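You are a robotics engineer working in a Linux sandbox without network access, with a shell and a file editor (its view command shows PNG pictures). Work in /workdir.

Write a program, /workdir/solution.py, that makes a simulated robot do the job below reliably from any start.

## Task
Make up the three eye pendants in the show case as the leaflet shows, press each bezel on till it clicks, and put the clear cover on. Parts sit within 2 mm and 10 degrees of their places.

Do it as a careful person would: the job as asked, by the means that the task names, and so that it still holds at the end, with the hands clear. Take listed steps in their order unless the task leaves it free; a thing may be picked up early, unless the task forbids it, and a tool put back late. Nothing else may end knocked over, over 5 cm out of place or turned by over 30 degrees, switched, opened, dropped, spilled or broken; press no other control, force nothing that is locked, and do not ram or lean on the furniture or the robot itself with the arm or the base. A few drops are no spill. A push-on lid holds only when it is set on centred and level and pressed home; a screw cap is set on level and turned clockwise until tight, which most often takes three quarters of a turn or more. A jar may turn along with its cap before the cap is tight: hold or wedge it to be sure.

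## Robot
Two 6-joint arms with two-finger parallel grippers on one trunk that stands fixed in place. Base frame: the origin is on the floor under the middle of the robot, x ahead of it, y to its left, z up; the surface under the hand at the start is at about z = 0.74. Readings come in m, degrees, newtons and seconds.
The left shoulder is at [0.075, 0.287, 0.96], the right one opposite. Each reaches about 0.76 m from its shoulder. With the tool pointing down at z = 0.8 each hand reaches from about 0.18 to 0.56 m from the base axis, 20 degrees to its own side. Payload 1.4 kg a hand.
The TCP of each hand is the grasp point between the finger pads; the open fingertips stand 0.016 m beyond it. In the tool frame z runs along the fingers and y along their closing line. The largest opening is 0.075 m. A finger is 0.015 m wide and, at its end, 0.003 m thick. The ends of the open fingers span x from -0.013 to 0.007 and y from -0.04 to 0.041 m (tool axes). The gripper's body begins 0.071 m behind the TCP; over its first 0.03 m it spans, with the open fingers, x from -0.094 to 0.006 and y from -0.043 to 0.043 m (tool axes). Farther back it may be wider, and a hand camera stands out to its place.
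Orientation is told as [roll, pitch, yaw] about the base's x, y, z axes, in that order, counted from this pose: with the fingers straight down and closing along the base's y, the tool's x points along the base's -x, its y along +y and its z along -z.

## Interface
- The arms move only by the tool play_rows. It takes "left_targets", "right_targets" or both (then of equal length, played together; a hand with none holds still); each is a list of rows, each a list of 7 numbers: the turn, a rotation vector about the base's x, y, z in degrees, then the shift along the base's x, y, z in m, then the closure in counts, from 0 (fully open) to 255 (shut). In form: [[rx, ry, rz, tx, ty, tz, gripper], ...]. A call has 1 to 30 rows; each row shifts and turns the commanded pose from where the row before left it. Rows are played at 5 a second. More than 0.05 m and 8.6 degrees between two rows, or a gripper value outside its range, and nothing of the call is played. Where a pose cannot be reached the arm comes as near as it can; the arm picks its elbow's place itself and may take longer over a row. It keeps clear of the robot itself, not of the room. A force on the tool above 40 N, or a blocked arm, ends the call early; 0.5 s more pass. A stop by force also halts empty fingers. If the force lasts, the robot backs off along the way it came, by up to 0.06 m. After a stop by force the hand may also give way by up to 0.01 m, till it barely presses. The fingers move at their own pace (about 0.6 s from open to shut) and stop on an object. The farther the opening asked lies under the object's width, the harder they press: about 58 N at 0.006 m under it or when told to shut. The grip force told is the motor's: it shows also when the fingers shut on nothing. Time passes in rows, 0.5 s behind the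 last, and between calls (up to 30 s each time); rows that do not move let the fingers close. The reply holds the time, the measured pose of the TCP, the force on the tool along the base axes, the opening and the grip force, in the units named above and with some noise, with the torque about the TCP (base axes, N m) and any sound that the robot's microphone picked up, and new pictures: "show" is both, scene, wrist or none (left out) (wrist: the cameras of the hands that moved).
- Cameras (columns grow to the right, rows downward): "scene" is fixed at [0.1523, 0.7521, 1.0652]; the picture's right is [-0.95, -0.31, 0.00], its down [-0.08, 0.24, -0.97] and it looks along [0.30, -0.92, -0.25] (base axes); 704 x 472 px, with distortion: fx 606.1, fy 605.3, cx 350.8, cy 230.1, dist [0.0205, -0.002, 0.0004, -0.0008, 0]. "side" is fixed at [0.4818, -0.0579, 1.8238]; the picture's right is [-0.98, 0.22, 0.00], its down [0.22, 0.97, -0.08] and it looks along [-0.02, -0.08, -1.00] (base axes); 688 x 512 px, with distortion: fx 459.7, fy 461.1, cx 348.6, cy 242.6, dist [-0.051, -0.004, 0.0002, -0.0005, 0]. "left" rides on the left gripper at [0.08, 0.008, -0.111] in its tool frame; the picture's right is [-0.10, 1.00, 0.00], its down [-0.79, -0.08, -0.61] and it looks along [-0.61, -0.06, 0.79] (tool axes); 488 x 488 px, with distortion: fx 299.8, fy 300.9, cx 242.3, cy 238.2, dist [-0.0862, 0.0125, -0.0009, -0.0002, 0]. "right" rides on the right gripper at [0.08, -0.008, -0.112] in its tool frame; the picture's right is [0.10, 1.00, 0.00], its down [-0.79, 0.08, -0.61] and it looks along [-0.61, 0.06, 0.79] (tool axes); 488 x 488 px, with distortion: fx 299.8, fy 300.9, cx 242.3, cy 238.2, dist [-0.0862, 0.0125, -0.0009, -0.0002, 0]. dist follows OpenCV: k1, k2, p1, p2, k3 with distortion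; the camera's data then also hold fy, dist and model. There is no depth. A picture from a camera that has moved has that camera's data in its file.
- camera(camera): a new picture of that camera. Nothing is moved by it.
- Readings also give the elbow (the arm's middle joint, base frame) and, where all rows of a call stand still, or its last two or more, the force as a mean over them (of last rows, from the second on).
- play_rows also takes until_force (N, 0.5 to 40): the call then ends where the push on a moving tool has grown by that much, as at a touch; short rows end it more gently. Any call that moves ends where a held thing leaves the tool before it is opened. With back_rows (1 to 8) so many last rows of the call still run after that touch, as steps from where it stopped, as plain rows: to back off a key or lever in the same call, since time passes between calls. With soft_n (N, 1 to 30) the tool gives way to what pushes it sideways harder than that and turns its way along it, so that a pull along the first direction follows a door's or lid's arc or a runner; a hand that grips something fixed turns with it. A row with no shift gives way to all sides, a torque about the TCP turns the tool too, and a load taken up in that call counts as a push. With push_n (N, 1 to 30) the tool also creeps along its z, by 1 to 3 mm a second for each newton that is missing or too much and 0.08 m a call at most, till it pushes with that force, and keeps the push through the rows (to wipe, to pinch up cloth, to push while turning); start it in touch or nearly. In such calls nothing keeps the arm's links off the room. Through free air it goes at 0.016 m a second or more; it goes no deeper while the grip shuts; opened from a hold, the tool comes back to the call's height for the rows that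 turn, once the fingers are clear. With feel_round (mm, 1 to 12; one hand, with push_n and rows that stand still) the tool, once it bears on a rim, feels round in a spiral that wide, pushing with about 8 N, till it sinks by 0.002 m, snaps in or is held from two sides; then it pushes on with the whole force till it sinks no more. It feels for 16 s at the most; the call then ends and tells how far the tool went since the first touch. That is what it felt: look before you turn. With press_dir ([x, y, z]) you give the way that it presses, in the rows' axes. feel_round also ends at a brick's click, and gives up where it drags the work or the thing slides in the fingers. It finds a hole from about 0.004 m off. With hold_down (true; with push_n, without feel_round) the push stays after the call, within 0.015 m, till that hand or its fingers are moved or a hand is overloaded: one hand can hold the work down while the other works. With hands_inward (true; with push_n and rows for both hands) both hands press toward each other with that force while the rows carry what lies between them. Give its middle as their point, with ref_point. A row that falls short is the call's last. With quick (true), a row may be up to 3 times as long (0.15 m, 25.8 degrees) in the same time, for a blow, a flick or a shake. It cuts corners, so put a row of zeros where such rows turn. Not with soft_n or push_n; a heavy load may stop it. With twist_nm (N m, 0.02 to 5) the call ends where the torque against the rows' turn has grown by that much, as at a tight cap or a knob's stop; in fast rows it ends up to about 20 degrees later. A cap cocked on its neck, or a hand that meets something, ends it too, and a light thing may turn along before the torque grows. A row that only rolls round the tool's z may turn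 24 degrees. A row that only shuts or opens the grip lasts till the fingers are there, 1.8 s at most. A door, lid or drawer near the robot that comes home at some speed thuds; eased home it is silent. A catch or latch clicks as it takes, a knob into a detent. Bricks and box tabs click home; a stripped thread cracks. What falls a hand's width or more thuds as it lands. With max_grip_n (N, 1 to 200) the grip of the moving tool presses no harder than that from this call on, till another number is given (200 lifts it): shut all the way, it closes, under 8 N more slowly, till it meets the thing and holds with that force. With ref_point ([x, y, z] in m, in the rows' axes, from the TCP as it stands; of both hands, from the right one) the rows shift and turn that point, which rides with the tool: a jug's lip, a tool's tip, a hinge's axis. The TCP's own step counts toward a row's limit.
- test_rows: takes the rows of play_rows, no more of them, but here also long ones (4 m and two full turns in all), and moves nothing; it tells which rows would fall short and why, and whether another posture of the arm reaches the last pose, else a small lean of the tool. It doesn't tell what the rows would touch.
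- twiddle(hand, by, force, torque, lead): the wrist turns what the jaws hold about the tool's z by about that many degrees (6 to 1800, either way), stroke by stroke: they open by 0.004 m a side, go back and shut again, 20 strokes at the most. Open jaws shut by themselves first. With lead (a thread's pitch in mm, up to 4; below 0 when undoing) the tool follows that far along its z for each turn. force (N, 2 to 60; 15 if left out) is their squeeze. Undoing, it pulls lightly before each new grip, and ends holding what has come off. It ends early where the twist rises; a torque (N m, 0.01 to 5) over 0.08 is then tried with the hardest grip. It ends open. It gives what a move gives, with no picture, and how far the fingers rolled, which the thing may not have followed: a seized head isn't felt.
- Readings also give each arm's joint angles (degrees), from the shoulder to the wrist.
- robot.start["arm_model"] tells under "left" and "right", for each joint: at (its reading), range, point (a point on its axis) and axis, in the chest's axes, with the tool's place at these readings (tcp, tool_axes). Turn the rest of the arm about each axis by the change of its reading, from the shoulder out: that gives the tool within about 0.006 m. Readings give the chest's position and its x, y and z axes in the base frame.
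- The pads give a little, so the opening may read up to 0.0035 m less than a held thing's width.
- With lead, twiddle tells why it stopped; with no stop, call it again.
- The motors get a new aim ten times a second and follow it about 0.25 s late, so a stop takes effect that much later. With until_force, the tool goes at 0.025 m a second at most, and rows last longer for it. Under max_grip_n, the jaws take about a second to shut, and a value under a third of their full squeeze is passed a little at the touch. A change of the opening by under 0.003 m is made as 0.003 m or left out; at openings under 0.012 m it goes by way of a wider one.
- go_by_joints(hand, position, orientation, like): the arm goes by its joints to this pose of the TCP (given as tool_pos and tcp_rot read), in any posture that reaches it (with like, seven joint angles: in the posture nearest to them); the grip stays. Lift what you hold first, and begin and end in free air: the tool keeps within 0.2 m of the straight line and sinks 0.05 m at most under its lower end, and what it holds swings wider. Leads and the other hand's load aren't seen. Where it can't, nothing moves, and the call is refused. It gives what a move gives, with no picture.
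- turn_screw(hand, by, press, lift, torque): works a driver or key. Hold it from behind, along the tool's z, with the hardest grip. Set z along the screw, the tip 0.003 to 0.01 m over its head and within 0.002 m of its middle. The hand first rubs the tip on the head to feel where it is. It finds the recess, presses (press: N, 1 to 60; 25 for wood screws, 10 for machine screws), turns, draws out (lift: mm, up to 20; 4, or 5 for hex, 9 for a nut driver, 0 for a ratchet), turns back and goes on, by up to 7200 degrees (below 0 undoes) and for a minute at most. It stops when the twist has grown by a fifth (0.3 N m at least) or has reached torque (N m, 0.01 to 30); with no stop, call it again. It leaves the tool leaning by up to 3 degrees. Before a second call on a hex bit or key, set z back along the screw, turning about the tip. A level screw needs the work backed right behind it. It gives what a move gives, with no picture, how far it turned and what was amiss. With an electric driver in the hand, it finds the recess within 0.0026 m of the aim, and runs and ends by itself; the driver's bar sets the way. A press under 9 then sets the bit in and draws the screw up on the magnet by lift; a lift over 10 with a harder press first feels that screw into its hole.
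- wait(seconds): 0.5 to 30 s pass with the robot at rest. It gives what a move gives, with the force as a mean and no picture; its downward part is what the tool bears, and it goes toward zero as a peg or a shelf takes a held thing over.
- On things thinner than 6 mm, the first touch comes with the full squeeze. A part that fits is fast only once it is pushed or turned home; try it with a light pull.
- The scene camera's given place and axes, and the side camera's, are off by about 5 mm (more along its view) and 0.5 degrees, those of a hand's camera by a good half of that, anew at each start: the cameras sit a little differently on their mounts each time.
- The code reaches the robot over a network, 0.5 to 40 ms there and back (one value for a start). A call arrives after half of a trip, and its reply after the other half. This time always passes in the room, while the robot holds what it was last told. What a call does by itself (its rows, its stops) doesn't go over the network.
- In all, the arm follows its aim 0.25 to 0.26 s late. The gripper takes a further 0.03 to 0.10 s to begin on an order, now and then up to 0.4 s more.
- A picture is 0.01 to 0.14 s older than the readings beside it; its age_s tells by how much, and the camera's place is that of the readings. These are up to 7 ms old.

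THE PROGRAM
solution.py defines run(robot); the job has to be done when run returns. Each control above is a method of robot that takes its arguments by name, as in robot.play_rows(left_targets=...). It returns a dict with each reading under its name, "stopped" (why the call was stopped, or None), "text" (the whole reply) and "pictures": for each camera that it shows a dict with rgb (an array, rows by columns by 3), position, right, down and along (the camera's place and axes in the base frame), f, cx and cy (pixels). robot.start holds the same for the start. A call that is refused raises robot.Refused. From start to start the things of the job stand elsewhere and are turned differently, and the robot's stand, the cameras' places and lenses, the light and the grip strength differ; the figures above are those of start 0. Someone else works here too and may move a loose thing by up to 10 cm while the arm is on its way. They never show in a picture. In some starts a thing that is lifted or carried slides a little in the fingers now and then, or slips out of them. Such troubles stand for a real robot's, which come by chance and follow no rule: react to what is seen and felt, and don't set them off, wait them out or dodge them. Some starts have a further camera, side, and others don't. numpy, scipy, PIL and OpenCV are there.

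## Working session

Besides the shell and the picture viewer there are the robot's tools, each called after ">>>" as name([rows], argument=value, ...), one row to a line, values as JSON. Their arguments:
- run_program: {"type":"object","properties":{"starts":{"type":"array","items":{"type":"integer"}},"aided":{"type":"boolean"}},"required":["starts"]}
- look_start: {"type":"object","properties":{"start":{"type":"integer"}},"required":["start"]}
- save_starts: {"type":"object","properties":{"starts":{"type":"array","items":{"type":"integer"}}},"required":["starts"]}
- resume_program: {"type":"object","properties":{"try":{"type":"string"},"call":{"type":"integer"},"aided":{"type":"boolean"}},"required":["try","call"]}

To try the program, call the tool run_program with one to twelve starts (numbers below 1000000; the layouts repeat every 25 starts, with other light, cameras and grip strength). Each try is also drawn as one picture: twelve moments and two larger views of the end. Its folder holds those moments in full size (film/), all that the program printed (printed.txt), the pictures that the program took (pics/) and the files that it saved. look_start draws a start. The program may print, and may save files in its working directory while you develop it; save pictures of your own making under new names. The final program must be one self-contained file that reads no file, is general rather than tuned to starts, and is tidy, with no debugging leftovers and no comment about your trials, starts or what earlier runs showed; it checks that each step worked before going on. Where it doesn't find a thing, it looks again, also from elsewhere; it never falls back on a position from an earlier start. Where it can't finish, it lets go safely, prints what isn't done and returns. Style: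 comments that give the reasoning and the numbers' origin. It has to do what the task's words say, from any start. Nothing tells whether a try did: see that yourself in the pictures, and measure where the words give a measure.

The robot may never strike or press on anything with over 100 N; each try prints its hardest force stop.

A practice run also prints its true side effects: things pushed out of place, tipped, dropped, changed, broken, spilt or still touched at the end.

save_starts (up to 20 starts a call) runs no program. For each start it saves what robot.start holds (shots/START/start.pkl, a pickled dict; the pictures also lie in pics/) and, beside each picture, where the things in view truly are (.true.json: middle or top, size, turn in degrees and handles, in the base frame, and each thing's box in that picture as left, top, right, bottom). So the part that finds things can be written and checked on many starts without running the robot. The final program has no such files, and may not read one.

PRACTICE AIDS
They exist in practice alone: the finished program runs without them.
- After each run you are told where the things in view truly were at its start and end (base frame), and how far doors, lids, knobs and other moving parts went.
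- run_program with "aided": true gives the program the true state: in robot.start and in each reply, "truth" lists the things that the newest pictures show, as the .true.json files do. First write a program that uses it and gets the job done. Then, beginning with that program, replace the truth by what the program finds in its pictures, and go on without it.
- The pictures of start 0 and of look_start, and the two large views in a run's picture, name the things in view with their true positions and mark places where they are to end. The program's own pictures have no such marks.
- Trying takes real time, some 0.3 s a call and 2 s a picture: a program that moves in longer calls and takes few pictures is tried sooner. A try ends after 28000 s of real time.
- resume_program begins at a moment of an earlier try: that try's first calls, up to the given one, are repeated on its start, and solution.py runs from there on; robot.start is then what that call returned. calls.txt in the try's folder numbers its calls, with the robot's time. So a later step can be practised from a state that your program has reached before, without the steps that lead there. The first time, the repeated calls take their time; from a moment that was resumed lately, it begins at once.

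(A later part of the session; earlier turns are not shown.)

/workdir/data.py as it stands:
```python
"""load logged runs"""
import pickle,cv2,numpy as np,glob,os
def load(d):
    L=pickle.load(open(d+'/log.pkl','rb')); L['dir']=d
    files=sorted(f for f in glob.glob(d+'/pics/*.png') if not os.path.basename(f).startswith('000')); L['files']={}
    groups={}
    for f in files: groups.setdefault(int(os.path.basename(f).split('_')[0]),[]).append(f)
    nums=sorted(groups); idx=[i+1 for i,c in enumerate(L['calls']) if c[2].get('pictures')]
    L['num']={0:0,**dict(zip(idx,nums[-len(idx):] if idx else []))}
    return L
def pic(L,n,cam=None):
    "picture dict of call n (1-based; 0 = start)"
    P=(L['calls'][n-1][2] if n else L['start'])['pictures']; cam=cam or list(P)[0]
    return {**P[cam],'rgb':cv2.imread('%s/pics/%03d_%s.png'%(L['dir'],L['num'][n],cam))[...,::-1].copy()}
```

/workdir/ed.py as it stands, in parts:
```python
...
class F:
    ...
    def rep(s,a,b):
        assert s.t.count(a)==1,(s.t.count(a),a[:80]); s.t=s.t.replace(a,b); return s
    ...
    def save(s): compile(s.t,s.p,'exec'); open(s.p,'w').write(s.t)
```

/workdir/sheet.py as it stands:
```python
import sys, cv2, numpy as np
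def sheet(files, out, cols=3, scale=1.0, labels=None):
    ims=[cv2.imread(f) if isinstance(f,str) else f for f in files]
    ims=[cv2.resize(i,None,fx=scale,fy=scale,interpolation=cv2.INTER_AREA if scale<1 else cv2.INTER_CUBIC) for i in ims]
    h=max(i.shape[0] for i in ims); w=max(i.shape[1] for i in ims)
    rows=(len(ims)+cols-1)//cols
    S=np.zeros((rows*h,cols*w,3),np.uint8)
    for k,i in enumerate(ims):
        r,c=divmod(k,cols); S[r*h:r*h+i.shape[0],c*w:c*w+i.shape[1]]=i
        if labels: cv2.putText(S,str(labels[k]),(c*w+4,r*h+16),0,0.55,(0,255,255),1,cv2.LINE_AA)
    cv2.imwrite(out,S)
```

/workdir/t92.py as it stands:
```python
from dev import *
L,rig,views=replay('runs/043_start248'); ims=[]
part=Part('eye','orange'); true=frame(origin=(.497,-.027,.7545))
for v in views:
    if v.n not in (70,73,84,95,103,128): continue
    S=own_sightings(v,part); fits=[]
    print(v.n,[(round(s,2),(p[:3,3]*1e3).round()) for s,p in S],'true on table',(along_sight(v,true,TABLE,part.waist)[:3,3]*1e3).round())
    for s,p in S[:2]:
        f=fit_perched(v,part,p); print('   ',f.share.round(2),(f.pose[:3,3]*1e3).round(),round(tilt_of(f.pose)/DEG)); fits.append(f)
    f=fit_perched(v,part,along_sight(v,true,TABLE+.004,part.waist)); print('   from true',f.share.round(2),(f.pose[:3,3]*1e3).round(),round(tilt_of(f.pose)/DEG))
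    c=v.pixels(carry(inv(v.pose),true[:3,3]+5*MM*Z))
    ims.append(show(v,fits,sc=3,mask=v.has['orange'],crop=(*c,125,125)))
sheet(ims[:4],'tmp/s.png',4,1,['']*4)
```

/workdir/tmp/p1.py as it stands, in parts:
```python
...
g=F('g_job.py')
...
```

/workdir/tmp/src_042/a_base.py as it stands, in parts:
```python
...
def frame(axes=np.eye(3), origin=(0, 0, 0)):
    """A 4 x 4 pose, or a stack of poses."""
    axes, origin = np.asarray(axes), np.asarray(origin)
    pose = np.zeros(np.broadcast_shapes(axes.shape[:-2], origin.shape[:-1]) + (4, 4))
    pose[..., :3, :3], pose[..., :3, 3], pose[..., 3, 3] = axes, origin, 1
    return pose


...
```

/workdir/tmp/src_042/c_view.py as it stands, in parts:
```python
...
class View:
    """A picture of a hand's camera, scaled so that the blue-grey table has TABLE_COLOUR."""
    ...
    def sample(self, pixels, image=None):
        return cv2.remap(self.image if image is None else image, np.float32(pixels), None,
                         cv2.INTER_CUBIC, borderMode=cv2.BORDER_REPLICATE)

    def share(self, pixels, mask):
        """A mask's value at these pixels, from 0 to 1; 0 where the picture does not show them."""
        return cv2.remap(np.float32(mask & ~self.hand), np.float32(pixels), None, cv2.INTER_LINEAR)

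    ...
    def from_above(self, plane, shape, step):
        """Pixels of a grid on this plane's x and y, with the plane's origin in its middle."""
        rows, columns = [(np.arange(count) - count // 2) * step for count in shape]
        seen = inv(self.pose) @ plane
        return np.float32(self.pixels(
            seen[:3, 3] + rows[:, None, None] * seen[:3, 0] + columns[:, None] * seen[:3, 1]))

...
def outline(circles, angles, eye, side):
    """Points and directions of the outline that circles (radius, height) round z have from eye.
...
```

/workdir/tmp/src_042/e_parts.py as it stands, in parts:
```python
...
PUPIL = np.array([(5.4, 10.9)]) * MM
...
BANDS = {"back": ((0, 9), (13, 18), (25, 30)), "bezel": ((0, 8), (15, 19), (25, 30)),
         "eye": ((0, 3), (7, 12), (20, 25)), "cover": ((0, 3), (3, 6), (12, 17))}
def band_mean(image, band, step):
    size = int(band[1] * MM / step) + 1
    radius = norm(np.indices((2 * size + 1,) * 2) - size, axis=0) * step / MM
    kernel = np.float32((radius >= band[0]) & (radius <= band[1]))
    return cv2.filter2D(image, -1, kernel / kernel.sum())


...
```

```bash
cd /workdir && cat src/e_parts.py
```

```text
# ---------------------------------------------------------------- the parts

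# Profiles as circles (radius, height), measured in close pictures. The cover's is that of its knob.
DOME = [(19.1 * np.sin(a), 18.75 * np.cos(a) - 7.65) for a in np.linspace(53.1, 0, 10) * DEG]
BODY = {"back": np.array([(19.4, 0), (19.7, 4.7), (17.5, 7.6), (17, 9)]) * MM,
        "eye": np.array([(14.75, 0.5), *DOME]) * MM,
        "bezel": np.array([(20.2, 0), (20.4, 7.9), (19.3, 9.4)]) * MM,
        "cover": np.array([(7.7, 42), (7.7, 50.5), (6.8, 51.5)]) * MM}
PUPIL = np.array([(5.4, 10.9)]) * MM
HOLE = np.array([(14.4, 9.1), (18.7, 0)]) * MM
COLLAR = np.array([(17.8, 8.5)]) * MM
# A back's lug is a ring of round wire.
LUG = np.array([0, 24, 0]) * MM
LUG_WIRE = np.array([(3.1 + 1.3 * np.cos(a), 1.8 + 1.3 * np.sin(a)) for a in np.linspace(-90, 90, 7) * DEG]) * MM
COVER_HALF, COVER_TOP = np.array([91, 37]) * MM, 34 * MM
# Height of each kind's underside when it is in its place in the case.
HOME = {"back": PAD_TOP, "eye": 32.8 * MM, "bezel": 31.5 * MM, "cover": 18 * MM}
PROUD = 0.8 * MM        # a bezel stands this much higher till it is pressed on
# What the shut jaws read on each kind.
WIDTH = {"back": 37.7 * MM, "eye": 28.9 * MM, "bezel": 39.7 * MM, "cover": 15.6 * MM}
# Weights of red, green and blue for something that rises from a thing of this kind to the table.
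OFF_DARK, OFF_GOLD, OFF_SILVER, OFF_CLEAR = np.array(
    [(0.33, 0.33, 0.33), (-0.4, 0, 0.5), (-1.6, 0, 1.1), (4, -3, 0)])
# The same from a back or bezel to the red pad.
ONTO_RED = {"gold": (0.3, -1, 0), "silver": (0.3, -1, 0), "black": (1, 0, 0)}
ROUND = np.linspace(0, 2 * np.pi, 48, endpoint=False)


class Part:
    """A back, an eye, a bezel or the cover.

    Its frame is in the middle of its underside; a back's lug is at +y, the cover is long along x.
    """

    def __init__(self, kind, colour, seat=(0, 0)):
        self.kind, self.colour = kind, colour
        self.name = "cover" if kind == "cover" else f"{colour} {kind}"
        self.radius, self.height = BODY[kind].max(0)
        self.waist = self.height - 4 * MM       # the height at which its outline is centred in a picture
        self.off = {"gold": OFF_GOLD, "silver": OFF_SILVER}.get(colour, OFF_DARK)
        self.home = frame(origin=(*seat[:2], HOME[kind]))       # in the case's frame
        # The fingertips rest on the table beside a part, but on top of the cover.
        self.grip_height = COVER_TOP if kind == "cover" else 0
        # The open jaws come down on an arc, so a tall knob gets more room than a flat part.
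        self.opening = 2 * self.radius + (26 if kind == "cover" else 14) * MM
        self.pose = None            # in the base frame, while it is loose and its place is known
        self.leads = []             # (score, pose) of other places where something like it has shown
        self.deeper = 2 * MM        # how far under its reckoned underside the fingertips go when it is perched
        self.perched = False        # it lies on or against something, not flat on the table
        self.vague = False          # it was seen at too flat an angle to tell how it is turned
        self.seated = False
        self.misfit = False         # it has come out again since the part beneath was looked at
        self.presses = 0            # how often it was pressed in vain since it was put in

    @property
    def grip_point(self):
        return carry(self.pose, self.grip_height * Z)

    def shape(self, margin=0):
        """Points whose hull holds the part; for the cover, its knob."""
        return np.vstack([level(ROUND[::2]) * (radius + margin) + height * Z
                          for radius, height in BODY[self.kind][[0, 1, -2, -1]]])

    def round_edges(self, eye):
        """Edges for Fit. A silver wall mirrors the table, so there only the top's outline counts."""
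        silver = self.colour == "silver"
        lines = [(BODY[self.kind][int(silver):], ROUND, 1, self.off)]
        if self.kind == "bezel":
            lines.append((HOLE[:1] if silver else HOLE, ROUND[::2], -1, -self.off))
        if self.kind == "back" and silver:      # lest the collar's near edge be taken for the outline
            lines.append((COLLAR, heading(eye) + np.linspace(-50, 50, 16) * DEG, 1, np.zeros(3)))
        if self.kind == "eye":
            lines.append((PUPIL, ROUND[::2], 1, OFF_DARK))
        parts = [(*outline(circles, at, eye, side), np.tile(colour, (len(at), 1)))
                 for circles, at, side, colour in lines]
        return [np.vstack(column) for column in zip(*parts)]

    def plain_edges(self, eye):
        """Edges for any background. Against the case a silver wall's foot shows, too."""
        points, lines, _ = self.round_edges(eye)
        if self.colour == "silver":
            foot = outline(BODY[self.kind], heading(eye) + np.linspace(-70, 70, 20) * DEG, eye, 1)
            points, lines = np.vstack([points, foot[0]]), np.vstack([lines, foot[1]])
        return points, lines, 0 * points

    def lug_edges(self, eye, colour=None):
        """A point that the back itself hides gets no weight."""
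        points, lines = outline(LUG_WIRE, np.linspace(-15, 195, 16) * DEG, eye - LUG, 1)
        points = points + LUG
        rays = (eye - points) / (eye - points)[:, 2:]
        shown = np.all([norm((points + rays * (height - points[:, 2:]))[:, :2], axis=1) > radius + 1.5 * MM
                        for radius, height in BODY["back"][1:]], axis=0)
        return points, lines, np.outer(shown + 1e-6, colour or self.off)

    def top_edges(self, eye):
        """The edges that show while it lies in the case: an eye's pupil, the cover's knob, a bezel's face."""
        if self.kind == "eye":
            return *outline(PUPIL, ROUND, eye, 1), np.tile(OFF_DARK, (len(ROUND), 1))
        if self.kind == "cover":
            return self.round_edges(eye)
        # A bezel's wall mirrors the ring, so its near edge is of no use; nor is the rim of a black one's hole.
        points, lines = outline(BODY["bezel"][1:] + (0, PROUD), heading(eye) + np.linspace(80, 280, 36) * DEG, eye, 1)
        rays = (points - eye) / (points - eye)[:, 2:]
        behind = carry(self.home, points + rays * (PAD_TOP - HOME["bezel"] - points[:, 2:]))
        on_pad = (np.abs(behind[:, :2]) < PAD_HALF).all(1, keepdims=True)
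        parts = [(points, lines, np.where(on_pad, ONTO_RED[self.colour], self.off))]
        if self.colour != "black":
            parts.append((*outline(HOLE[:1] + (0, PROUD), ROUND, eye, 1), np.tile((0.6, 0, 0), (len(ROUND), 1))))
        return [np.vstack(column) for column in zip(*parts)]


def wall_edges(eye):
    """Each sheet of the cover tints what lies behind it green: so its top's rim and its walls' feet show."""
    points, lines, out = box_sides(COVER_HALF, (45, 18))
    facing = ((eye - points) * out).sum(1) > 0
    foot = points - np.outer(~facing, 2 * MM * np.ones(3)) * out
    shown = facing | (np.abs(foot[:, :2]) < COVER_HALF - 6 * MM).any(1)
    signs = np.r_[np.ones(len(points)), np.where(facing, 1, -1)[shown]]
    points, lines = np.vstack([points + COVER_TOP * Z, foot[shown]]), np.vstack([lines, lines[shown]])
    return points, lines, np.outer(signs, OFF_CLEAR)


def square(half, step):
    steps = np.arange(-round(half / step), round(half / step) + 1) * step
    return np.array([(x, y, 0) for x in steps for y in steps])


def search(view, edges, poses, shifts=np.zeros((1, 3))):
    """Of these poses and shifts (their own axes), the one at which the edges show best; and how well, up to 1."""
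    best, camera = (-2, None), inv(view.pose)
    for pose in poses:
        seen = camera @ pose
        points, lines, colours = edges(inv(seen)[:3, 3])
        points = points + shifts[:, None]
        pixels = view.pixels(carry(seen, points))
        along = view.pixels(carry(seen, points + 1e-4 * lines)) - pixels
        normals = along[..., ::-1] * [-1, 1] / (norm(along, axis=-1)[..., None] + 1e-12)
        change = view.sample(pixels + 1.2 * normals) - view.sample(pixels - 1.2 * normals)
        rise = np.where(colours.any(-1), (change * colours).sum(-1), 0.5 * norm(change, axis=-1))
        scores = (np.tanh(rise / 0.15) * view.shows(pixels)).mean(1)
        if scores.max() > best[0]:
            best = scores.max(), pose @ frame(origin=shifts[scores.argmax()])
    return best[::-1]


def in_depth(view, pose, depths):
    """Shifts (the pose's axes) by these depths along the line of sight, each with small ones across it."""
    ray = -(inv(pose) @ view.pose)[:3, 3]
    across = np.cross(ray, Z)
    axes = np.array([across, np.cross(across, ray), ray])
    shifts = square(1.6 * MM, 0.8 * MM)[:, None] + np.outer(depths, Z)
    return shifts.reshape(-1, 3) @ (axes / norm(axes, axis=1)[:, None])


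def turned(pose, half, step):
    return pose @ frame(turn(Z, np.arange(-half, half + step / 2, step)))


def tilt_of(pose):
    return np.arccos(np.clip(pose[2, 2], -1, 1))


def upright(pose):
    return frame(turn(Z, heading(pose[:3, 0])), pose[:3, 3])


def steep(view, pose):
    """Whether the view looks down on this pose enough to tell a lug's heading within some 3 degrees."""
    ray = pose[:3, 3] - view.pose[:3, 3]
    return -ray[2] > 0.9 * norm(ray[:2])


def along_sight(view, pose, height, above=0):
    """The pose moved to this height, so that its point that far above the origin stays on its pixel."""
    ray = pose[:3, 3] + above * Z - view.pose[:3, 3]
    return frame(origin=ray * (height - pose[2, 3]) / min(ray[2], -0.02)) @ pose


def across_sight(view, pose, seen, above):
    """The pose as seen, but as far from the camera as the given pose: a touch tells that better than apparent size."""
    ray = carry(seen, above * Z) - view.pose[:3, 3]
    return frame(origin=ray * ((carry(pose, above * Z) - carry(seen, above * Z)) @ ray) / (ray @ ray)) @ seen


# ---------------------------------------------------------------- finding the parts

# Seen from above (radii): the middle of a part, the band that has its colour, and a band beside it.
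BANDS = {"back": ((0, 9), (13, 18), (25, 30)), "bezel": ((0, 8), (15, 19), (25, 30)),
         "eye": ((0, 3), (7, 12), (20, 25)), "cover": ((0, 3), (3, 6), (12, 17))}


def band_mean(image, band, step):
    size = int(band[1] * MM / step) + 1
    radius = norm(np.indices((2 * size + 1,) * 2) - size, axis=0) * step / MM
    kernel = np.float32((radius >= band[0]) & (radius <= band[1]))
    return cv2.filter2D(image, -1, kernel / kernel.sum())


def over_case(rig, pose):
    return (np.abs(carry(inv(rig.case), pose[:3, 3])[:2]) < BASE_HALF).all()


def colour_of(view, part):
    """Where the picture has the part's colour."""
    shape = (box_corners(BASE_HALF - 4 * MM, BASE_TOP, BASE_TOP) if part.colour == "silver"
             else box_corners(BASE_HALF + 2 * MM, 0, RING_TOP))
    case = view.covered([carry(inv(view.pose) @ view.rig.case, shape)], 0)
    return np.where(case, view.has_on_case[part.colour], view.has[part.colour])


def apart(pose, other):
    return norm((pose - other)[:2, 3])


def sightings(view, part):
    """Where the view shows something like the part: (score up to 1, pose) for each place."""
    step, middle = 2 * MM, part.waist
    plane = frame(origin=(*view.pose[:2, 3], TABLE + middle))
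    pixels = view.from_above(plane, (360, 360), step)
    # What is in the case already could pass for a back or a bezel, but not for another eye.
    seated = view.covered([carry(inv(view.pose) @ view.rig.case, shape) for shape in view.rig.contents], 0)
    colour = view.share(pixels, colour_of(view, part) & ~(seated & (part.kind != "eye")))
    inside, top, beside = [band_mean(colour, band, step) for band in BANDS[part.kind]]
    if part.colour == "silver":
        # The table is grey, too, in a silver bezel's hole, but darker than the silver.
        bright = [band_mean(view.sample(pixels)[..., 0], band, step) for band in BANDS[part.kind][:2]]
        inside *= np.clip((bright[0] / np.maximum(bright[1], 0.01) - 0.8) / 0.15, 0, 1)
    match = top - beside - 0.5 * (inside if part.kind in ("eye", "bezel") else 1 - inside)
    table = band_mean(view.share(pixels, view.has["table"]), (26, 46), step)
    for _ in range(4):
        row, column = np.unravel_index(match.argmax(), match.shape)
        strength = match[row, column]
        if strength < 0.25:
            return
        match[max(row - 10, 0):row + 11, max(column - 10, 0):column + 11] = 0
        pose, edges = plane @ frame(origin=((row - 180) * step, (column - 180) * step, -middle)), part.round_edges
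        on_case = along_sight(view, pose, TABLE + RING_TOP, middle)
        if over_case(view.rig, on_case) and part.kind != "cover":
            pose, edges = on_case, part.plain_edges
        elif table[row, column] < 0.15:
            continue        # a picture on a leaflet has no table round it
        pose, _ = search(view, edges, [pose], square(6 * MM, MM))
        fit = Fit(view, edges, pose, spread(DEG, 1e-3, 3 * MM, 2 * MM), (2, 1.5, 1.5))
        # An iris fades toward its rim, so it matches less well than an even colour.
        score, pose = min(1, strength / (0.5 if part.kind == "eye" else 0.9)) * fit.share, upright(fit.pose)
        if part.kind == "cover":
            pose, walls = search(view, wall_edges, turned(pose, 90 * DEG, 2 * DEG))
            score *= min(1, walls / 0.3)
        yield score * (0.8 if over_case(view.rig, pose) else 1) * min(1, 0.25 / norm(fit.seen[:3, 3])) ** 0.25, pose


def own_sightings(view, part):
    """Sightings, best first. A bezel has a back's size and colour: where one matches clearly better, it is no back."""
    bezels = list(sightings(view, Part("bezel", part.colour))) if part.kind == "back" else []
    return sorted(((score, pose) for score, pose in sightings(view, part) if score > 0.2
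                   and not any(apart(pose, other) < 0.015 and rival > score + 0.1 for rival, other in bezels)),
                  key=lambda entry: -entry[0])


def fit_perched(view, part, pose):
    """Fit a part that may lie tilted and raised."""
    tilts = [small((*tilt[:2], 0, 0, 0, 0)) for tilt in square(30 * DEG, 10 * DEG) if norm(tilt) < 35 * DEG]
    pivot = frame(origin=2.5 * MM * Z)
    poses = [along_sight(view, upright(pose), pose[2, 3] + up, 5 * MM) @ pivot @ tilt @ inv(pivot)
             for up in (0, 10 * MM) for tilt in tilts]
    edges = part.round_edges if part.kind == "eye" else part.plain_edges
    pose, _ = search(view, edges, poses, square(5 * MM, MM))
    return Fit(view, edges, pose, spread(8 * DEG, 1e-3, 4 * MM, 7 * MM), (3, 2, 1.5, 1.5))


def astray(view, part):
    """The pose of a bezel that has slipped half off its pendant and leans outward there, or None."""
    home = view.rig.case @ part.home
    poses = [home @ frame(turn(np.cross(Z, way), tilt), reach * way + 3 * MM * Z) for way in level(ROUND[::3])
             for reach in (8 * MM, 14 * MM, 20 * MM) for tilt in (15 * DEG, 27 * DEG)]
    pose, _ = search(view, part.plain_edges, poses, square(3 * MM, MM))
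    fit = Fit(view, part.plain_edges, pose, spread(6 * DEG, 1e-3, 3 * MM, 3 * MM), (3, 2, 1.5, 1.5))
    face = carry(fit.seen, level(ROUND) * 17 * MM + part.height * Z)
    coloured = view.share(view.pixels(face)[None], colour_of(view, part)).mean()
    dbg("   astray", fit.share, coloured, fit.pose[:3, 3] * 1e3, pose=fit.pose)  #DBG
    return fit.pose if fit.share > 0.7 and coloured > 0.8 and apart(fit.pose, home) > 4 * MM else None


def table_round(view, part, pose):
    """The share of a narrow band round the part that shows bare table."""
    seen = inv(view.pose) @ pose
    points, _ = outline(BODY[part.kind], ROUND, inv(seen)[:3, 3], 1)
    pixels = view.pixels(carry(seen, points + level(ROUND) * np.array([3, 5])[:, None, None] * MM))
    return view.share(pixels, view.has["table"] & ~view.has["silver"]).sum() / max(view.shows(pixels).sum(), 1)


def fit_walls(view, cover, pose, half):
    """Fit the whole cover, whose knob is known from this pose, and its heading to within half."""
    def edges(eye):
        return [np.vstack(pair) for pair in zip(cover.round_edges(eye), wall_edges(eye))]

    ray = carry(pose, cover.height * Z) - view.pose[:3, 3]
    shifts = square(MM, MM)[:, None] + np.outer(np.arange(-4, 5, 2) * MM, ray @ pose[:3, :3] / norm(ray))
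    pose, _ = search(view, wall_edges, turned(pose, half, 0.7 * DEG), shifts.reshape(-1, 3))
    return Fit(view, edges, pose, spread(1.5 * DEG, 2 * DEG, 3 * MM, 3 * MM), (3, 2, 1.5))


def fit_part(view, part, pose, shifts, half=0, depth=0):
    """Fit a part that lies as in this pose but for one of these shifts, a turn of up to half and this depth.

    The fit's lug tells how clearly a back's lug shows.
    """
    edges = part.plain_edges if part.kind != "eye" and part.perched else part.round_edges
    pose, _ = search(view, edges, [pose], shifts)
    if depth and part.kind != "cover":      # a knob is too small for that
        pose, _ = search(view, edges, [pose], in_depth(view, pose, np.linspace(-depth, depth, 9)))
    fit = Fit(view, edges, pose, spread(4 * DEG if part.perched else DEG, 1e-3, 3 * MM, 3 * MM), (2.5, 1.5, 1.5))
    if part.kind == "cover" and half:
        fit = fit_walls(view, part, frame(pose[:3, :3], fit.pose[:3, 3] + (fit.pose - pose)[:3, 2] * part.height), half)
    fit.lug = 1
    if part.kind == "back":
        pose, fit.lug = search(view, part.lug_edges, turned(fit.pose, half or 8 * DEG, DEG))
        if fit.lug > 0.4 and steep(view, pose) or half == np.pi:
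            fit.pose = pose
    return fit


def examine(view, part, pose):
    """Take the part's pose, and whether it is perched, from a close view. False if it is something else."""
    part.perched = over_case(view.rig, pose)
    fit = fit_part(view, part, pose, square(4 * MM, MM), np.pi if part.kind == "back" else 8 * DEG, 8 * MM)
    if part.kind == "eye" or part.perched and part.kind != "cover":
        free = fit_perched(view, part, pose)
        leaning = tilt_of(free.pose) > 10 * DEG and free.share > fit.share
        dbg("   perch", tilt_of(free.pose) / DEG, (free.pose[2, 3] - TABLE) * 1e3, free.share, fit.share, table_round(view, part, free.pose))  #DBG
        if part.perched or leaning or table_round(view, part, free.pose) < 0.65:
            part.perched, fit.pose, fit.share = True, free.pose, free.share
    part.pose, part.vague = fit.pose, part.kind == "back" and not (fit.lug > 0.4 and steep(view, fit.pose))
    dbg("   examine", part.name, fit.share, fit.lug, part.pose[:3, 3] * 1e3, heading(part.pose[:3, 0]) / DEG, part=part.name, pose=part.pose, stage="examine")  #DBG
    if part.kind == "eye":
        pupil = carry(inv(view.pose) @ part.pose, level(ROUND) * 2.5 * MM + PUPIL[0, 1] * Z)
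        if np.median(view.sample(view.pixels(pupil)[None])[..., 1]) > 0.25:
            return False
    return fit.share > (0.4 if part.perched or part.kind == "cover" else 0.55) and (fit.lug > 0.25 or part.perched)


# ---------------------------------------------------------------- checking a part in the case

# These lie between the offsets that parts show when they are home and when caught on their seat's rim.
AT_HOME = {"back": 1.9 * MM, "eye": 1.8 * MM, "bezel": 2.5 * MM, "cover": 3.5 * MM}


def overhang(view, part, home):
    """How far a back is seen to reach over its ring on one side, or None if it is not there."""
    seen = inv(view.pose) @ home

    def hues(points):
        colours = view.sample(view.pixels(carry(seen, points)))
        return colours / (colours.sum(-1, keepdims=True) + 0.3)

    # Gold differs little from brass, so the three colours are taken from this very picture.
    steps = np.arange(-4, 7, 0.25) * MM
    rays = hues(outline(BODY[part.kind], ROUND, inv(seen)[:3, 3], 1)[0] + level(ROUND) * steps[:, None, None])
    ring, pad = hues(np.array([level(ROUND) * radius + (height - part.home[2, 3]) * Z
                               for radius, height in ((23 * MM, RING_TOP), (27.5 * MM, PAD_TOP))]))
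    known = np.array([np.median(some.reshape(-1, 3), 0) for some in (rays[steps < -1.5 * MM], ring, pad)])
    if norm(known[0] - known[2]) < 0.13:
        return None
    own = norm(rays[..., None, :] - known, axis=-1).argmin(-1) == 0
    # The median over 60 degrees takes off the lug.
    beyond = ndimage.median_filter(own[steps >= -MM].sum(0) * 0.25 * MM, 9, mode="wrap")
    beyond = ndimage.uniform_filter1d(beyond, 5, mode="wrap")
    way = home[:3, :3] @ (beyond @ level(ROUND))
    return way / (norm(way) + 1e-9) * (beyond.max() - np.median(beyond))


def floor_shift(view, part, home):
    """How far the floor of a silver back is seen from its place, or None if it is not there.

    Its wall mirrors the brass ring, but the floor shows as an even disc with a sharp rim.
    """
    step, size = 0.35 * MM, 181
    image = view.sample(view.from_above(home @ frame(origin=7.5 * MM * Z), (size, size), step))
    slopes = np.gradient(cv2.GaussianBlur(np.log(np.maximum(image, 0) + 0.15), None, 1), axis=(0, 1))
    edge = np.float32(np.tanh(norm(slopes, axis=(0, 3)) / 0.03))
    shifts = (np.indices((size, size)) - size // 2) * step
    match = (band_mean(edge, (14, 16), step) - band_mean(edge, (9, 13), step)) * (norm(shifts, axis=0) < 12 * MM)
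    row, column = np.unravel_index(match.argmax(), match.shape)
    red, green, _ = image[row, column]
    return home[:3, :2] @ shifts[:, row, column] if match.max() > 0.15 and green > 0.6 * red else None


def askew(part, looks):
    """Whether a back's lug shows better beside its ring's gap than in it."""
    def edges(eye):
        return part.lug_edges(eye, ONTO_RED[part.colour])

    shifts = square(0.7 * MM, 0.7 * MM)
    inside, anywhere = [max(search(view, edges, turned(case @ part.home, half * DEG, DEG), shifts)[1]
                            for view, case in looks) for half in (7, 35)]
    dbg("   lug", inside, anywhere)  #DBG
    return anywhere > max(inside + 0.04, 0.4)


def top_shift(view, part, home):
    """How far the part's top is seen from its place, or None if it is not there."""
    pose, _ = search(view, part.top_edges, [home], square(10 * MM, 0.7 * MM))
    fit = Fit(view, part.top_edges, pose, spread(1e-3, 1e-3, 3 * MM, 0.01 * MM), (2, 1.5))
    dbg("   top", fit.share)  #DBG
    # A back and its ring alone pass for some 40 % of a bezel's edges.
    return (fit.pose - home)[:3, 3] if fit.share > (0.46 if part.kind == "bezel" else 0.3) else None


def off_home(part, looks):
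    """How badly the part lies in the case (1 is the limit for one that is home) and its offset (base axes).

    looks are two (view, pose of the case) from different sides: in one alone, a part that lies too high
    and too near would seem to be in place. The offset is None if the part is not there at all.
    """
    measure = top_shift if part.kind != "back" else floor_shift if part.colour == "silver" else overhang
    system, shifts = [], []
    for view, case in looks:
        home = case @ part.home
        shift = measure(view, part, home)
        if shift is None:
            return np.inf, None
        ray = carry(home, part.height * Z) - view.pose[:3, 3]
        system.append(np.c_[np.eye(2), -ray[:2] / ray[2]])
        shifts.append(shift[:2])
    off = np.linalg.lstsq(np.vstack([*system, 0.1 * Z]), np.r_[np.ravel(shifts), 0], rcond=None)[0]
    size = norm(shifts, axis=1).mean() if part.kind == "back" else norm(off[:2]) + max(off[2], 0)
    turned_away = part.kind == "back" and askew(part, looks)
    dbg("   off", size * 1e3, int(turned_away), off * 1e3, np.ravel(shifts) * 1e3, np.array(system)[..., 2].ravel())  #DBG
    return max(size / AT_HOME[part.kind], 2 * turned_away), off * [1, 1, 0]
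```

```bash
cd /workdir && cat dev.py | head -80; grep -n '"black"' -n src/c_view.py; sed -n 130,230p src/c_view.py; time python t65.py eye
```

```text
"""offline helpers: program namespace + rebuilding rig/views from logs"""
import glob,sys,os,pickle,cv2,numpy as np
from data import *
from sheet import sheet
np.set_printoptions(precision=2,suppress=True,linewidth=190)
def dbg(*a,**k): pass
for f in sorted(glob.glob('/workdir/src/[a-z]_*.py')): exec(compile(open(f).read(),f,'exec'))
class Stub:
    def __init__(s,L): s.start=L['start']
def rebuild(L):
    robot=Stub(L); arms={n:Arm(robot,n) for n in('left','right')}; rig=Rig(robot,arms.values()); views=[]
    for n,(name,kw,r) in enumerate(L['calls'],1):
        if 'time' in r:
            for a in arms.values(): a.read(r)
        for c in r.get('pictures',{}):
            if c in arms: v=View(rig,arms[c],pic(L,n,c)); v.n=n; v.truth=r.get('truth',[]); views.append(v)
    return rig,arms,views
def show(v,fits=(),sc=2,mask=None,crop=None,gain=150):
    im=np.clip(255*np.clip(v.image[...,::-1]*gain/255,0,1)**.8,0,255).astype(np.uint8); im=cv2.resize(im,None,fx=sc,fy=sc,interpolation=cv2.INTER_CUBIC)
    if mask is not None: cv2.drawContours(im,cv2.findContours(cv2.resize(mask.astype(np.uint8),None,fx=sc,fy=sc,interpolation=0),1,1)[0],-1,(255,255,0))
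    for f in fits:
        for p,u,m,s in zip(*f.trace):
            if s: cv2.circle(im,tuple(np.round(((p+.5)*sc-.5)*8).astype(int)),8,(0,255,0) if u and abs(m)<.8 else (255,0,255),-1,cv2.LINE_AA,3)
    if crop is not None: im=cv2.getRectSubPix(im,(int(crop[2]*sc),int(crop[3]*sc)),(float(crop[0]*sc),float(crop[1]*sc)))
    return im
def truths(L):
    "all truth entries seen, by name"
    out={}
    for r in [L['start']]+[c[2] for c in L['calls']]:
        for t in r.get('truth',[]): out.setdefault((t['name'],tuple(np.round(t['centre'],2))),t)
    return list(out.values())
def calibrated(d):
    L=load(d); rig,arms,views=rebuild(L); rig.state,rig.doubt=[x.copy() for x in pickle.load(open('/workdir/tmp/rigs.pkl','rb'))[d]]
    for v in views: v.hand=v.hand_mask()
    return L,rig,arms,views
KEYS=['back gold','eye green','back silver','eye blue','back black','eye orange','cover','bezel gold','bezel silver','bezel black']
def true_parts(L):
    "key -> truth; order of the truth lists gives the colour (needs all in view somewhere)"
    lists=[r['truth'] for r in [L['start']]+[c[2] for c in L['calls']] if r.get('truth')]
    key=lambda t:(t['name'],tuple(np.round(t['centre'],2)))
    out={}
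    for name,keys in(('locket back',KEYS[0:6:2]),('locket eye',KEYS[1:6:2]),('snap bezel',KEYS[7:]),('case cover',['cover']),('show case',['case'])):
        items={key(t):t for l in lists for t in l if t['name']==name}
        before={k:set() for k in items}
        for l in lists:
            ks=[key(t) for t in l if t['name']==name]
            for i,k in enumerate(ks): before[k]|=set(ks[:i])
        for _ in range(3):
            for k in before: before[k]|=set().union(*[before[j] for j in before[k]])
        for kk,k in zip(keys,sorted(items,key=lambda k:len(before[k]))): out[kk]=items[k]
    return out
def replay(d):
    "views with the rig state that the run had then"
    L=load(d); rig,arms,views=rebuild(L); S={n:k['rig'] for n,a,k in L['notes'] if 'rig' in k}
    def each():
        for v in views:
            if v.n in S: rig.state=S[v.n].copy()
            v.hand=v.hand_mask(); yield v
    return L,rig,each()
141:            "black": np.maximum(red, blue) < 0.27,
149:            "black": (np.maximum(red, blue) < 0.25) & (red < 2 * blue + 0.03)}
        self.image = rgb * (TABLE_COLOUR / np.maximum(table, 1))
        # The limits lie round each material's measured colour, with room for warm and cold light.
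        red, green, blue = np.moveaxis(np.maximum(cv2.GaussianBlur(self.image, None, 0.6), 0.004), -1, 0)
        blueness = np.log(blue / red)
        around = cv2.medianBlur(np.uint8(np.clip(blueness + 0.5, 0, 1)[::4, ::4] * 255), 41) / 255 - 0.5
        grey = (blueness > -0.6) & (red > 0.3)
        self.has = {
            "table": (blueness > -0.08) & (blueness < 0.6) & (green < 1.1 * blue) & (blue > 0.3),
            "red": (red > 2.4 * green + 0.02) & (red > 1.8 * blue),
            "gold": (green > 0.5 * red) & (green < red) & (blue < 0.45 * red) & (red > 0.2),
            "silver": grey & (cv2.resize(around, rgb.shape[1::-1]) - blueness > 0.08),
            "black": np.maximum(red, blue) < 0.27,
            "green": (green > 1.15 * red) & (green > 1.15 * blue) & (green > 0.1),
            "blue": (blue > 1.75 * red) & (blue > 0.2),
            "orange": (green > 0.35 * red) & (green < 0.76 * red) & (blue < 0.32 * red) & (red > 0.25)}
        # Against the case, gold has to be told from brass and black from dark red, but all grey is silver.
        self.has_on_case = self.has | {
            "gold": (green > 0.62 * red) & (green < 0.92 * red) & (blue < 0.36 * red) & (red > 0.2),
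            "silver": grey,
            "black": (np.maximum(red, blue) < 0.25) & (red < 2 * blue + 0.03)}

    @property
    def pose(self):
        return self.rig.camera(self.arm, self.q)

    def pixels(self, points):
        """Pixels of points in the camera's frame."""
        flat = np.clip(points[..., :2] / np.maximum(points[..., 2:], 1e-3), -1.4, 1.4)
        x, y, r2 = flat[..., 0], flat[..., 1], (flat**2).sum(-1)
        k1, k2, p1, p2, k3 = self.dist
        bulge = 1 + r2 * (k1 + r2 * (k2 + r2 * k3))
        return np.stack([x * bulge + 2 * p1 * x * y + p2 * (r2 + 2 * x * x),
                         y * bulge + p1 * (r2 + 2 * y * y) + 2 * p2 * x * y], -1) * self.focal + self.centre

    def sample(self, pixels, image=None):
        return cv2.remap(self.image if image is None else image, np.float32(pixels), None,
                         cv2.INTER_CUBIC, borderMode=cv2.BORDER_REPLICATE)

    def share(self, pixels, mask):
        """A mask's value at these pixels, from 0 to 1; 0 where the picture does not show them."""
        return cv2.remap(np.float32(mask & ~self.hand), np.float32(pixels), None, cv2.INTER_LINEAR)

    def shows(self, pixels, hidden=None):
        """Whether these pixels are in the picture and not hidden (by the hand, if no mask is given)."""
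        at = np.clip(np.round(pixels).astype(int), 0, self.size - 1)
        hidden = self.hand if hidden is None else hidden
        return ((pixels > 2) & (pixels < self.size - 3)).all(-1) & ~hidden[at[..., 1], at[..., 0]]

    def covered(self, shapes, margin):
        """Mask of these convex shapes (each a set of points in the camera's frame), widened by pixels."""
        mask = np.zeros(self.size[::-1], np.uint8)
        for points in shapes:
            cv2.fillConvexPoly(mask, cv2.convexHull(np.round(self.pixels(points)).astype(np.int32)), 1)
        return cv2.dilate(mask, np.ones((2 * margin + 1,) * 2)) > 0

    def hand_mask(self):
        fingers = hand_outline(self.opening + 1e-4)
        fingers = fingers[fingers[:, 0] < 0.01]
        body = [(x, y, z) for x in (-0.094, 0.008) for y in (-0.075, 0.075) for z in (-0.052, -0.11)]
        shapes = (fingers[fingers[:, 1] < 0], fingers[fingers[:, 1] > 0], body)
        return self.covered([carry(inv(self.rig.mount(self.arm)), shape) for shape in shapes], 2)

    def from_above(self, plane, shape, step):
        """Pixels of a grid on this plane's x and y, with the plane's origin in its middle."""
        rows, columns = [(np.arange(count) - count // 2) * step for count in shape]
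        seen = inv(self.pose) @ plane
        return np.float32(self.pixels(
            seen[:3, 3] + rows[:, None, None] * seen[:3, 0] + columns[:, None] * seen[:3, 1]))

    def find_edges(self, pixels, normals, colours, reach):
        """The strongest edge within reach pixels of each point, across its line, and its strength.

        A row of colours weighs red, green and blue to something that rises along the normal;
        a row of zeros stands for any change.
        """
        steps = np.arange(-reach - 1.5, reach + 1.6, 0.5)
        line = pixels[:, None] + steps[:, None] * normals[:, None]
        beside = normals[:, None, ::-1] * [1, -1]
        profile = (self.sample(line - beside) + self.sample(line) + self.sample(line + beside)) / 3
        change, steps = profile[:, 4:] - profile[:, :-4], steps[2:-2]
        rise = np.where(colours.any(1)[:, None], (change * colours[:, None]).sum(-1), norm(change, axis=-1))
        peaks = (rise[:, 1:-1] >= rise[:, :-2]) & (rise[:, 1:-1] >= rise[:, 2:])
        best = np.argmax(peaks * rise[:, 1:-1] * np.exp(-0.7 * (steps[1:-1] / reach) ** 2), 1)
        each = np.arange(len(best))
        before, top, after = (rise[each, best + k] for k in range(3))
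        finer = np.clip((before - after) / np.minimum(2 * (before - 2 * top + after), -1e-6), -1, 1)
        return pixels + (steps[best + 1] + 0.5 * finer)[:, None] * normals, top * peaks[each, best]


class Fit:
    """A model's edges fitted to a view, starting from a pose (base frame) with this covariance.

    edges(eye) gives points, their lines' directions and colour weights in the model's frame, as seen
    from eye. The search narrows through reaches (pixels). Results: pose, info (inverse covariance
    from the picture alone), count of points in sight, and share of those that lie on an edge.
    """
    # Neighbouring points err alike, so each counts as less sure than its 0.25 pixel of scatter.
    NOISE = 1.0

    def __init__(self, view, edges, pose, doubt, reaches, hidden=None, faint=0.035):
        camera = view.pose
blue eye near 70 true [0.82 0.89 0.97 1.  ] <.3: 0 false [0.01 0.43] cross [nan nan] exam fails 0 perched 0 as back 0.0
blue eye far 59 true [0.78 0.83 0.86 0.9 ] <.3: 0 false [0.2  0.29] cross [nan nan]
green eye near 72 true [0.   0.9  0.97 1.  ] <.3: 1 false [0.  0.4] cross [nan nan] exam fails 0 perched 0 as back 0.0
green eye far 70 true [0.68 0.82 0.87 0.9 ] <.3: 0 false [0.   0.41] cross [nan nan]
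orange eye near 76 true [0.   0.88 0.96 1.  ] <.3: 1 false [0.39 0.89] cross [nan nan] exam fails 0 perched 0 as back 0.0
orange eye far 80 true [0.61 0.68 0.86 0.89] <.3: 0 false [0.4 0.5] cross [nan nan]
real	0m34.102s
user	1m1.494s
sys	0m1.279s
```

```bash
cd /workdir && python t92.py
```

```text
70 [(np.float64(0.58), array([528., 106., 741.])), (np.float64(0.26), array([511., -88., 770.])), (np.float64(0.2), array([507., -38., 740.]))] true on table [504. -23. 740.]
    0.67 [522. 106. 741.] 9
    0.46 [500. -86. 783.] 34
   from true 0.35 [502. -32. 754.] 28
73 [(np.float64(0.26), array([504., -35., 740.])), (np.float64(0.22), array([527., 111., 740.]))] true on table [504. -19. 740.]
    0.56 [505. -40. 743.] 33
    0.43 [524. 101. 752.] 24
   from true 0.46 [503. -19. 743.] 36
84 [(np.float64(0.37), array([507., -36., 740.])), (np.float64(0.29), array([524., 111., 740.]))] true on table [505. -21. 740.]
    0.49 [502. -39. 743.] 32
    0.62 [527. 115. 740.] 33
   from true 0.47 [505. -25. 743.] 33
95 [(np.float64(0.36), array([503., -34., 740.])), (np.float64(0.31), array([524.,  45., 740.])), (np.float64(0.25), array([524., 113., 740.]))] true on table [505. -21. 740.]
    0.5 [504. -37. 742.] 29
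    0.43 [521.  41. 744.] 31
   from true 0.4 [496. -24. 754.] 35
103 [(np.float64(0.35), array([523., 111., 740.])), (np.float64(0.31), array([506., -37., 740.])), (np.float64(0.31), array([527.,  51., 740.]))] true on table [505. -21. 740.]
    0.56 [524. 114. 741.] 20
    0.54 [506. -38. 740.] 31
   from true 0.36 [505. -28. 745.] 32
128 [(np.float64(0.3), array([528.,  61., 740.])), (np.float64(0.24), array([504., -39., 740.]))] true on table [504. -22. 740.]
    0.53 [525.  57. 742.] 25
    0.47 [503. -37. 737.] 32
   from true 0.49 [501. -26. 754.] 9
```

View /workdir/tmp/s.png

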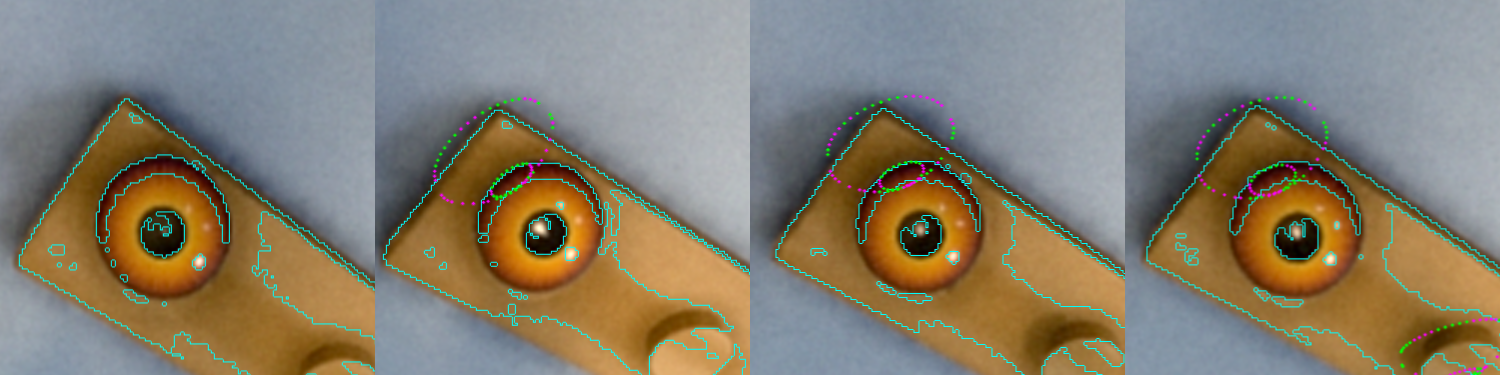

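```bash
cd /workdir && cp -r src tmp/src_044pre && python - <<'E'
from ed import F
F('e_parts.py').rep('''    match = top - beside - 0.5 * (inside if part.kind in ("eye", "bezel") else 1 - inside)
''','''    match = top - beside - 0.5 * (inside if part.kind == "bezel" else 1 - inside)
    if part.kind == "eye":
        # The drying board's shaded wood is orange, too, so an eye is known by its pupil as much as by its outline.
        raised = view.from_above(plane @ frame(origin=(PUPIL[0, 1] - middle) * Z), (360, 360), step)
        pupil = band_mean(view.share(raised, view.has["black"]), BANDS["eye"][0], step)
        match = top - 0.5 * beside - 0.6 * (1 - np.minimum(pupil / 0.6, 1))
''').rep('"eye": ((0, 3), (7, 12)','"eye": ((0, 4), (7, 12)').save()
E
python t92.py; python t65.py eye
```

```text
70 [(np.float64(0.44), array([515., -22., 741.]))] true on table [504. -23. 740.]
    1.0 [510. -25. 756.] 27
   from true 0.35 [502. -32. 754.] 28
73 [(np.float64(0.33), array([510., -36., 740.])), (np.float64(0.31), array([512., -18., 740.]))] true on table [504. -19. 740.]
    0.49 [505. -40. 742.] 32
    1.0 [510. -23. 756.] 27
   from true 0.46 [503. -19. 743.] 36
84 [(np.float64(0.35), array([513., -20., 740.]))] true on table [505. -21. 740.]
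    1.0 [510. -23. 756.] 28
   from true 0.47 [505. -25. 743.] 33
95 [(np.float64(0.38), array([515., -18., 741.]))] true on table [505. -21. 740.]
    1.0 [510. -22. 756.] 28
   from true 0.4 [496. -24. 754.] 35
103 [(np.float64(0.36), array([515., -20., 740.]))] true on table [505. -21. 740.]
    1.0 [510. -23. 756.] 27
   from true 0.36 [505. -28. 745.] 32
128 [(np.float64(0.32), array([511., -21., 740.]))] true on table [504. -22. 740.]
    1.0 [508. -23. 756.] 27
   from true 0.49 [501. -26. 754.] 9
blue eye near 70 true [0.82 0.89 0.97 1.  ] <.3: 0 false [0.   0.25] cross [nan nan] exam fails 0 perched 0 as back 0.0
blue eye far 59 true [0.   0.77 0.85 0.9 ] <.3: 2 false [0.2  0.28] cross [nan nan]
green eye near 72 true [0.   0.9  0.97 1.  ] <.3: 1 false [0.   0.19] cross [nan nan] exam fails 0 perched 0 as back 0.0
green eye far 70 true [0.8  0.83 0.87 0.9 ] <.3: 0 false [0.29 0.41] cross [nan nan]
orange eye near 76 true [0.   0.88 0.96 1.  ] <.3: 1 false [0.31 0.89] cross [nan nan] exam fails 0 perched 0 as back 0.0
orange eye far 80 true [0.54 0.75 0.87 0.89] <.3: 0 false [0.28 0.39] cross [nan nan]
```

```bash
cd /workdir && python - <<'E'
from dev import *
R=pickle.load(open('tmp/det.pkl','rb'))
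ims=[];lab=[]
for r in sorted(R,key=lambda r:r[4])[:8]:
    s=[s for s in pickle.load(open(glob.glob('tmp/det/%s_start%s.pkl'%tuple(r[1].split('_')))[0],'rb')) if s['n']==r[2]][0]; v=View(s['rig'],s['arm'],s['pic'])
    px=v.from_above(frame(origin=r[9]),(200,200),.0004); im=np.uint8(255*np.clip(v.sample(px)[...,::-1]*.7,0,1)**.8); ims.append(im); lab.append('%s:%d %.2f %.2f'%(r[1][4:],r[2],r[4],r[3]))
    a=v.sample(px); g=cv2.GaussianBlur(a,None,6); i=np.unravel_index(g[60:140,60:140].sum(-1).argmin(),(80,80)); print(r[:5],g[60+i[0],60+i[1]])
sheet(ims,'tmp/s.png',8,1,lab)
E
```

```text
('blue eye', '021_9', 35, np.float64(0.3358934089173207), 0) [0.06 0.08 0.14]
('blue eye', '023_10', 151, np.float64(0.32283783363945734), 0) [0.06 0.06 0.08]
('green eye', '024_111', 394, np.float64(0.21882881378886987), 0) [0.14 0.15 0.1 ]
('orange eye', '024_114', 55, np.float64(0.23367702381766547), 0) [0.59 0.36 0.03]
('orange eye', '021_9', 25, np.float64(0.37743876453487396), np.float64(0.5389000904234639)) [0.25 0.14 0.07]
('orange eye', '024_108', 271, np.float64(0.35046517678663097), np.float64(0.6616593170440289)) [0.14 0.06 0.04]
('orange eye', '024_113', 13, np.float64(0.4095341954754506), np.float64(0.6865116680902217)) [0.38 0.21 0.13]
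('orange eye', '024_108', 162, np.float64(0.3469760102861447), np.float64(0.7388973534360697)) [0.14 0.06 0.03]
```

View /workdir/tmp/s.png

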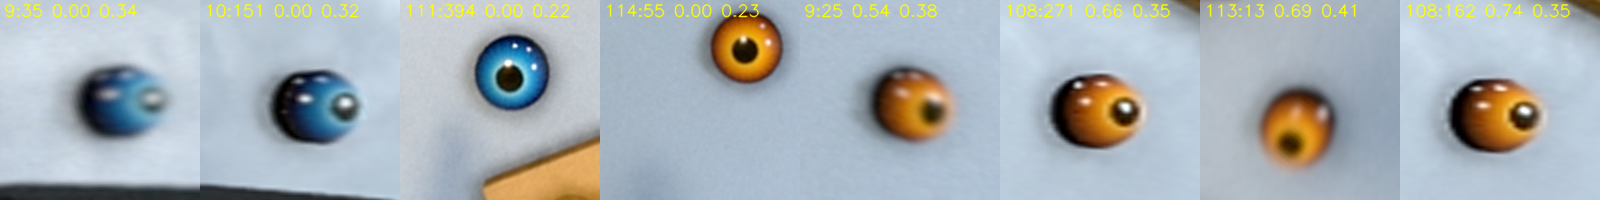

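```bash
cd /workdir && cp tmp/src_044pre/e_parts.py src/e_parts.py && python - <<'E'
from ed import F
F('e_parts.py').rep('''    match = top - beside - 0.5 * (inside if part.kind in''','''    if part.kind == "eye":
        # The drying board's shaded wood passes for orange, too: round a dark pupil, colour beside it counts less.
        raised = view.from_above(plane @ frame(origin=(PUPIL[0, 1] - middle) * Z), (360, 360), step)
        pupil = band_mean(view.share(raised, view.has["black"]), (0, 4), step)
        beside *= 1 - np.minimum(pupil, 0.7)
    match = top - beside - 0.5 * (inside if part.kind in''').save()
E
python t92.py; python t65.py eye
```

```text
70 [(np.float64(0.58), array([528., 106., 741.])), (np.float64(0.44), array([515., -22., 741.])), (np.float64(0.26), array([511., -88., 770.]))] true on table [504. -23. 740.]
    0.67 [522. 106. 741.] 9
    1.0 [510. -25. 756.] 27
   from true 0.35 [502. -32. 754.] 28
73 [(np.float64(0.31), array([512., -18., 740.])), (np.float64(0.22), array([527., 111., 740.])), (np.float64(0.2), array([517., -92., 771.]))] true on table [504. -19. 740.]
    1.0 [510. -23. 756.] 27
    0.43 [524. 101. 752.] 24
   from true 0.46 [503. -19. 743.] 36
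84 [(np.float64(0.35), array([513., -20., 740.])), (np.float64(0.29), array([524., 111., 740.]))] true on table [505. -21. 740.]
    1.0 [510. -23. 756.] 28
    0.62 [527. 115. 740.] 33
   from true 0.47 [505. -25. 743.] 33
95 [(np.float64(0.38), array([515., -18., 741.])), (np.float64(0.31), array([524.,  45., 740.])), (np.float64(0.25), array([524., 113., 740.]))] true on table [505. -21. 740.]
    1.0 [510. -22. 756.] 28
    0.43 [521.  41. 744.] 31
   from true 0.4 [496. -24. 754.] 35
103 [(np.float64(0.36), array([515., -20., 740.])), (np.float64(0.35), array([523., 111., 740.])), (np.float64(0.31), array([527.,  51., 740.]))] true on table [505. -21. 740.]
    1.0 [510. -23. 756.] 27
    0.56 [524. 114. 741.] 20
   from true 0.36 [505. -28. 745.] 32
128 [(np.float64(0.32), array([511., -21., 740.])), (np.float64(0.3), array([528.,  61., 740.]))] true on table [504. -22. 740.]
    1.0 [508. -23. 756.] 27
    0.53 [525.  57. 742.] 25
   from true 0.49 [501. -26. 754.] 9
blue eye near 70 true [0.82 0.89 0.97 1.  ] <.3: 0 false [0.01 0.43] cross [nan nan] exam fails 0 perched 0 as back 0.0
blue eye far 59 true [0.78 0.83 0.86 0.9 ] <.3: 0 false [0.2  0.29] cross [nan nan]
green eye near 72 true [0.   0.9  0.97 1.  ] <.3: 1 false [0.  0.4] cross [nan nan] exam fails 0 perched 0 as back 0.0
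green eye far 70 true [0.68 0.82 0.87 0.9 ] <.3: 0 false [0.02 0.44] cross [nan nan]
orange eye near 76 true [0.   0.88 0.96 1.  ] <.3: 1 false [0.4  0.89] cross [nan nan] exam fails 0 perched 0 as back 0.0
orange eye far 80 true [0.61 0.68 0.86 0.89] <.3: 0 false [0.4 0.5] cross [nan nan]
```

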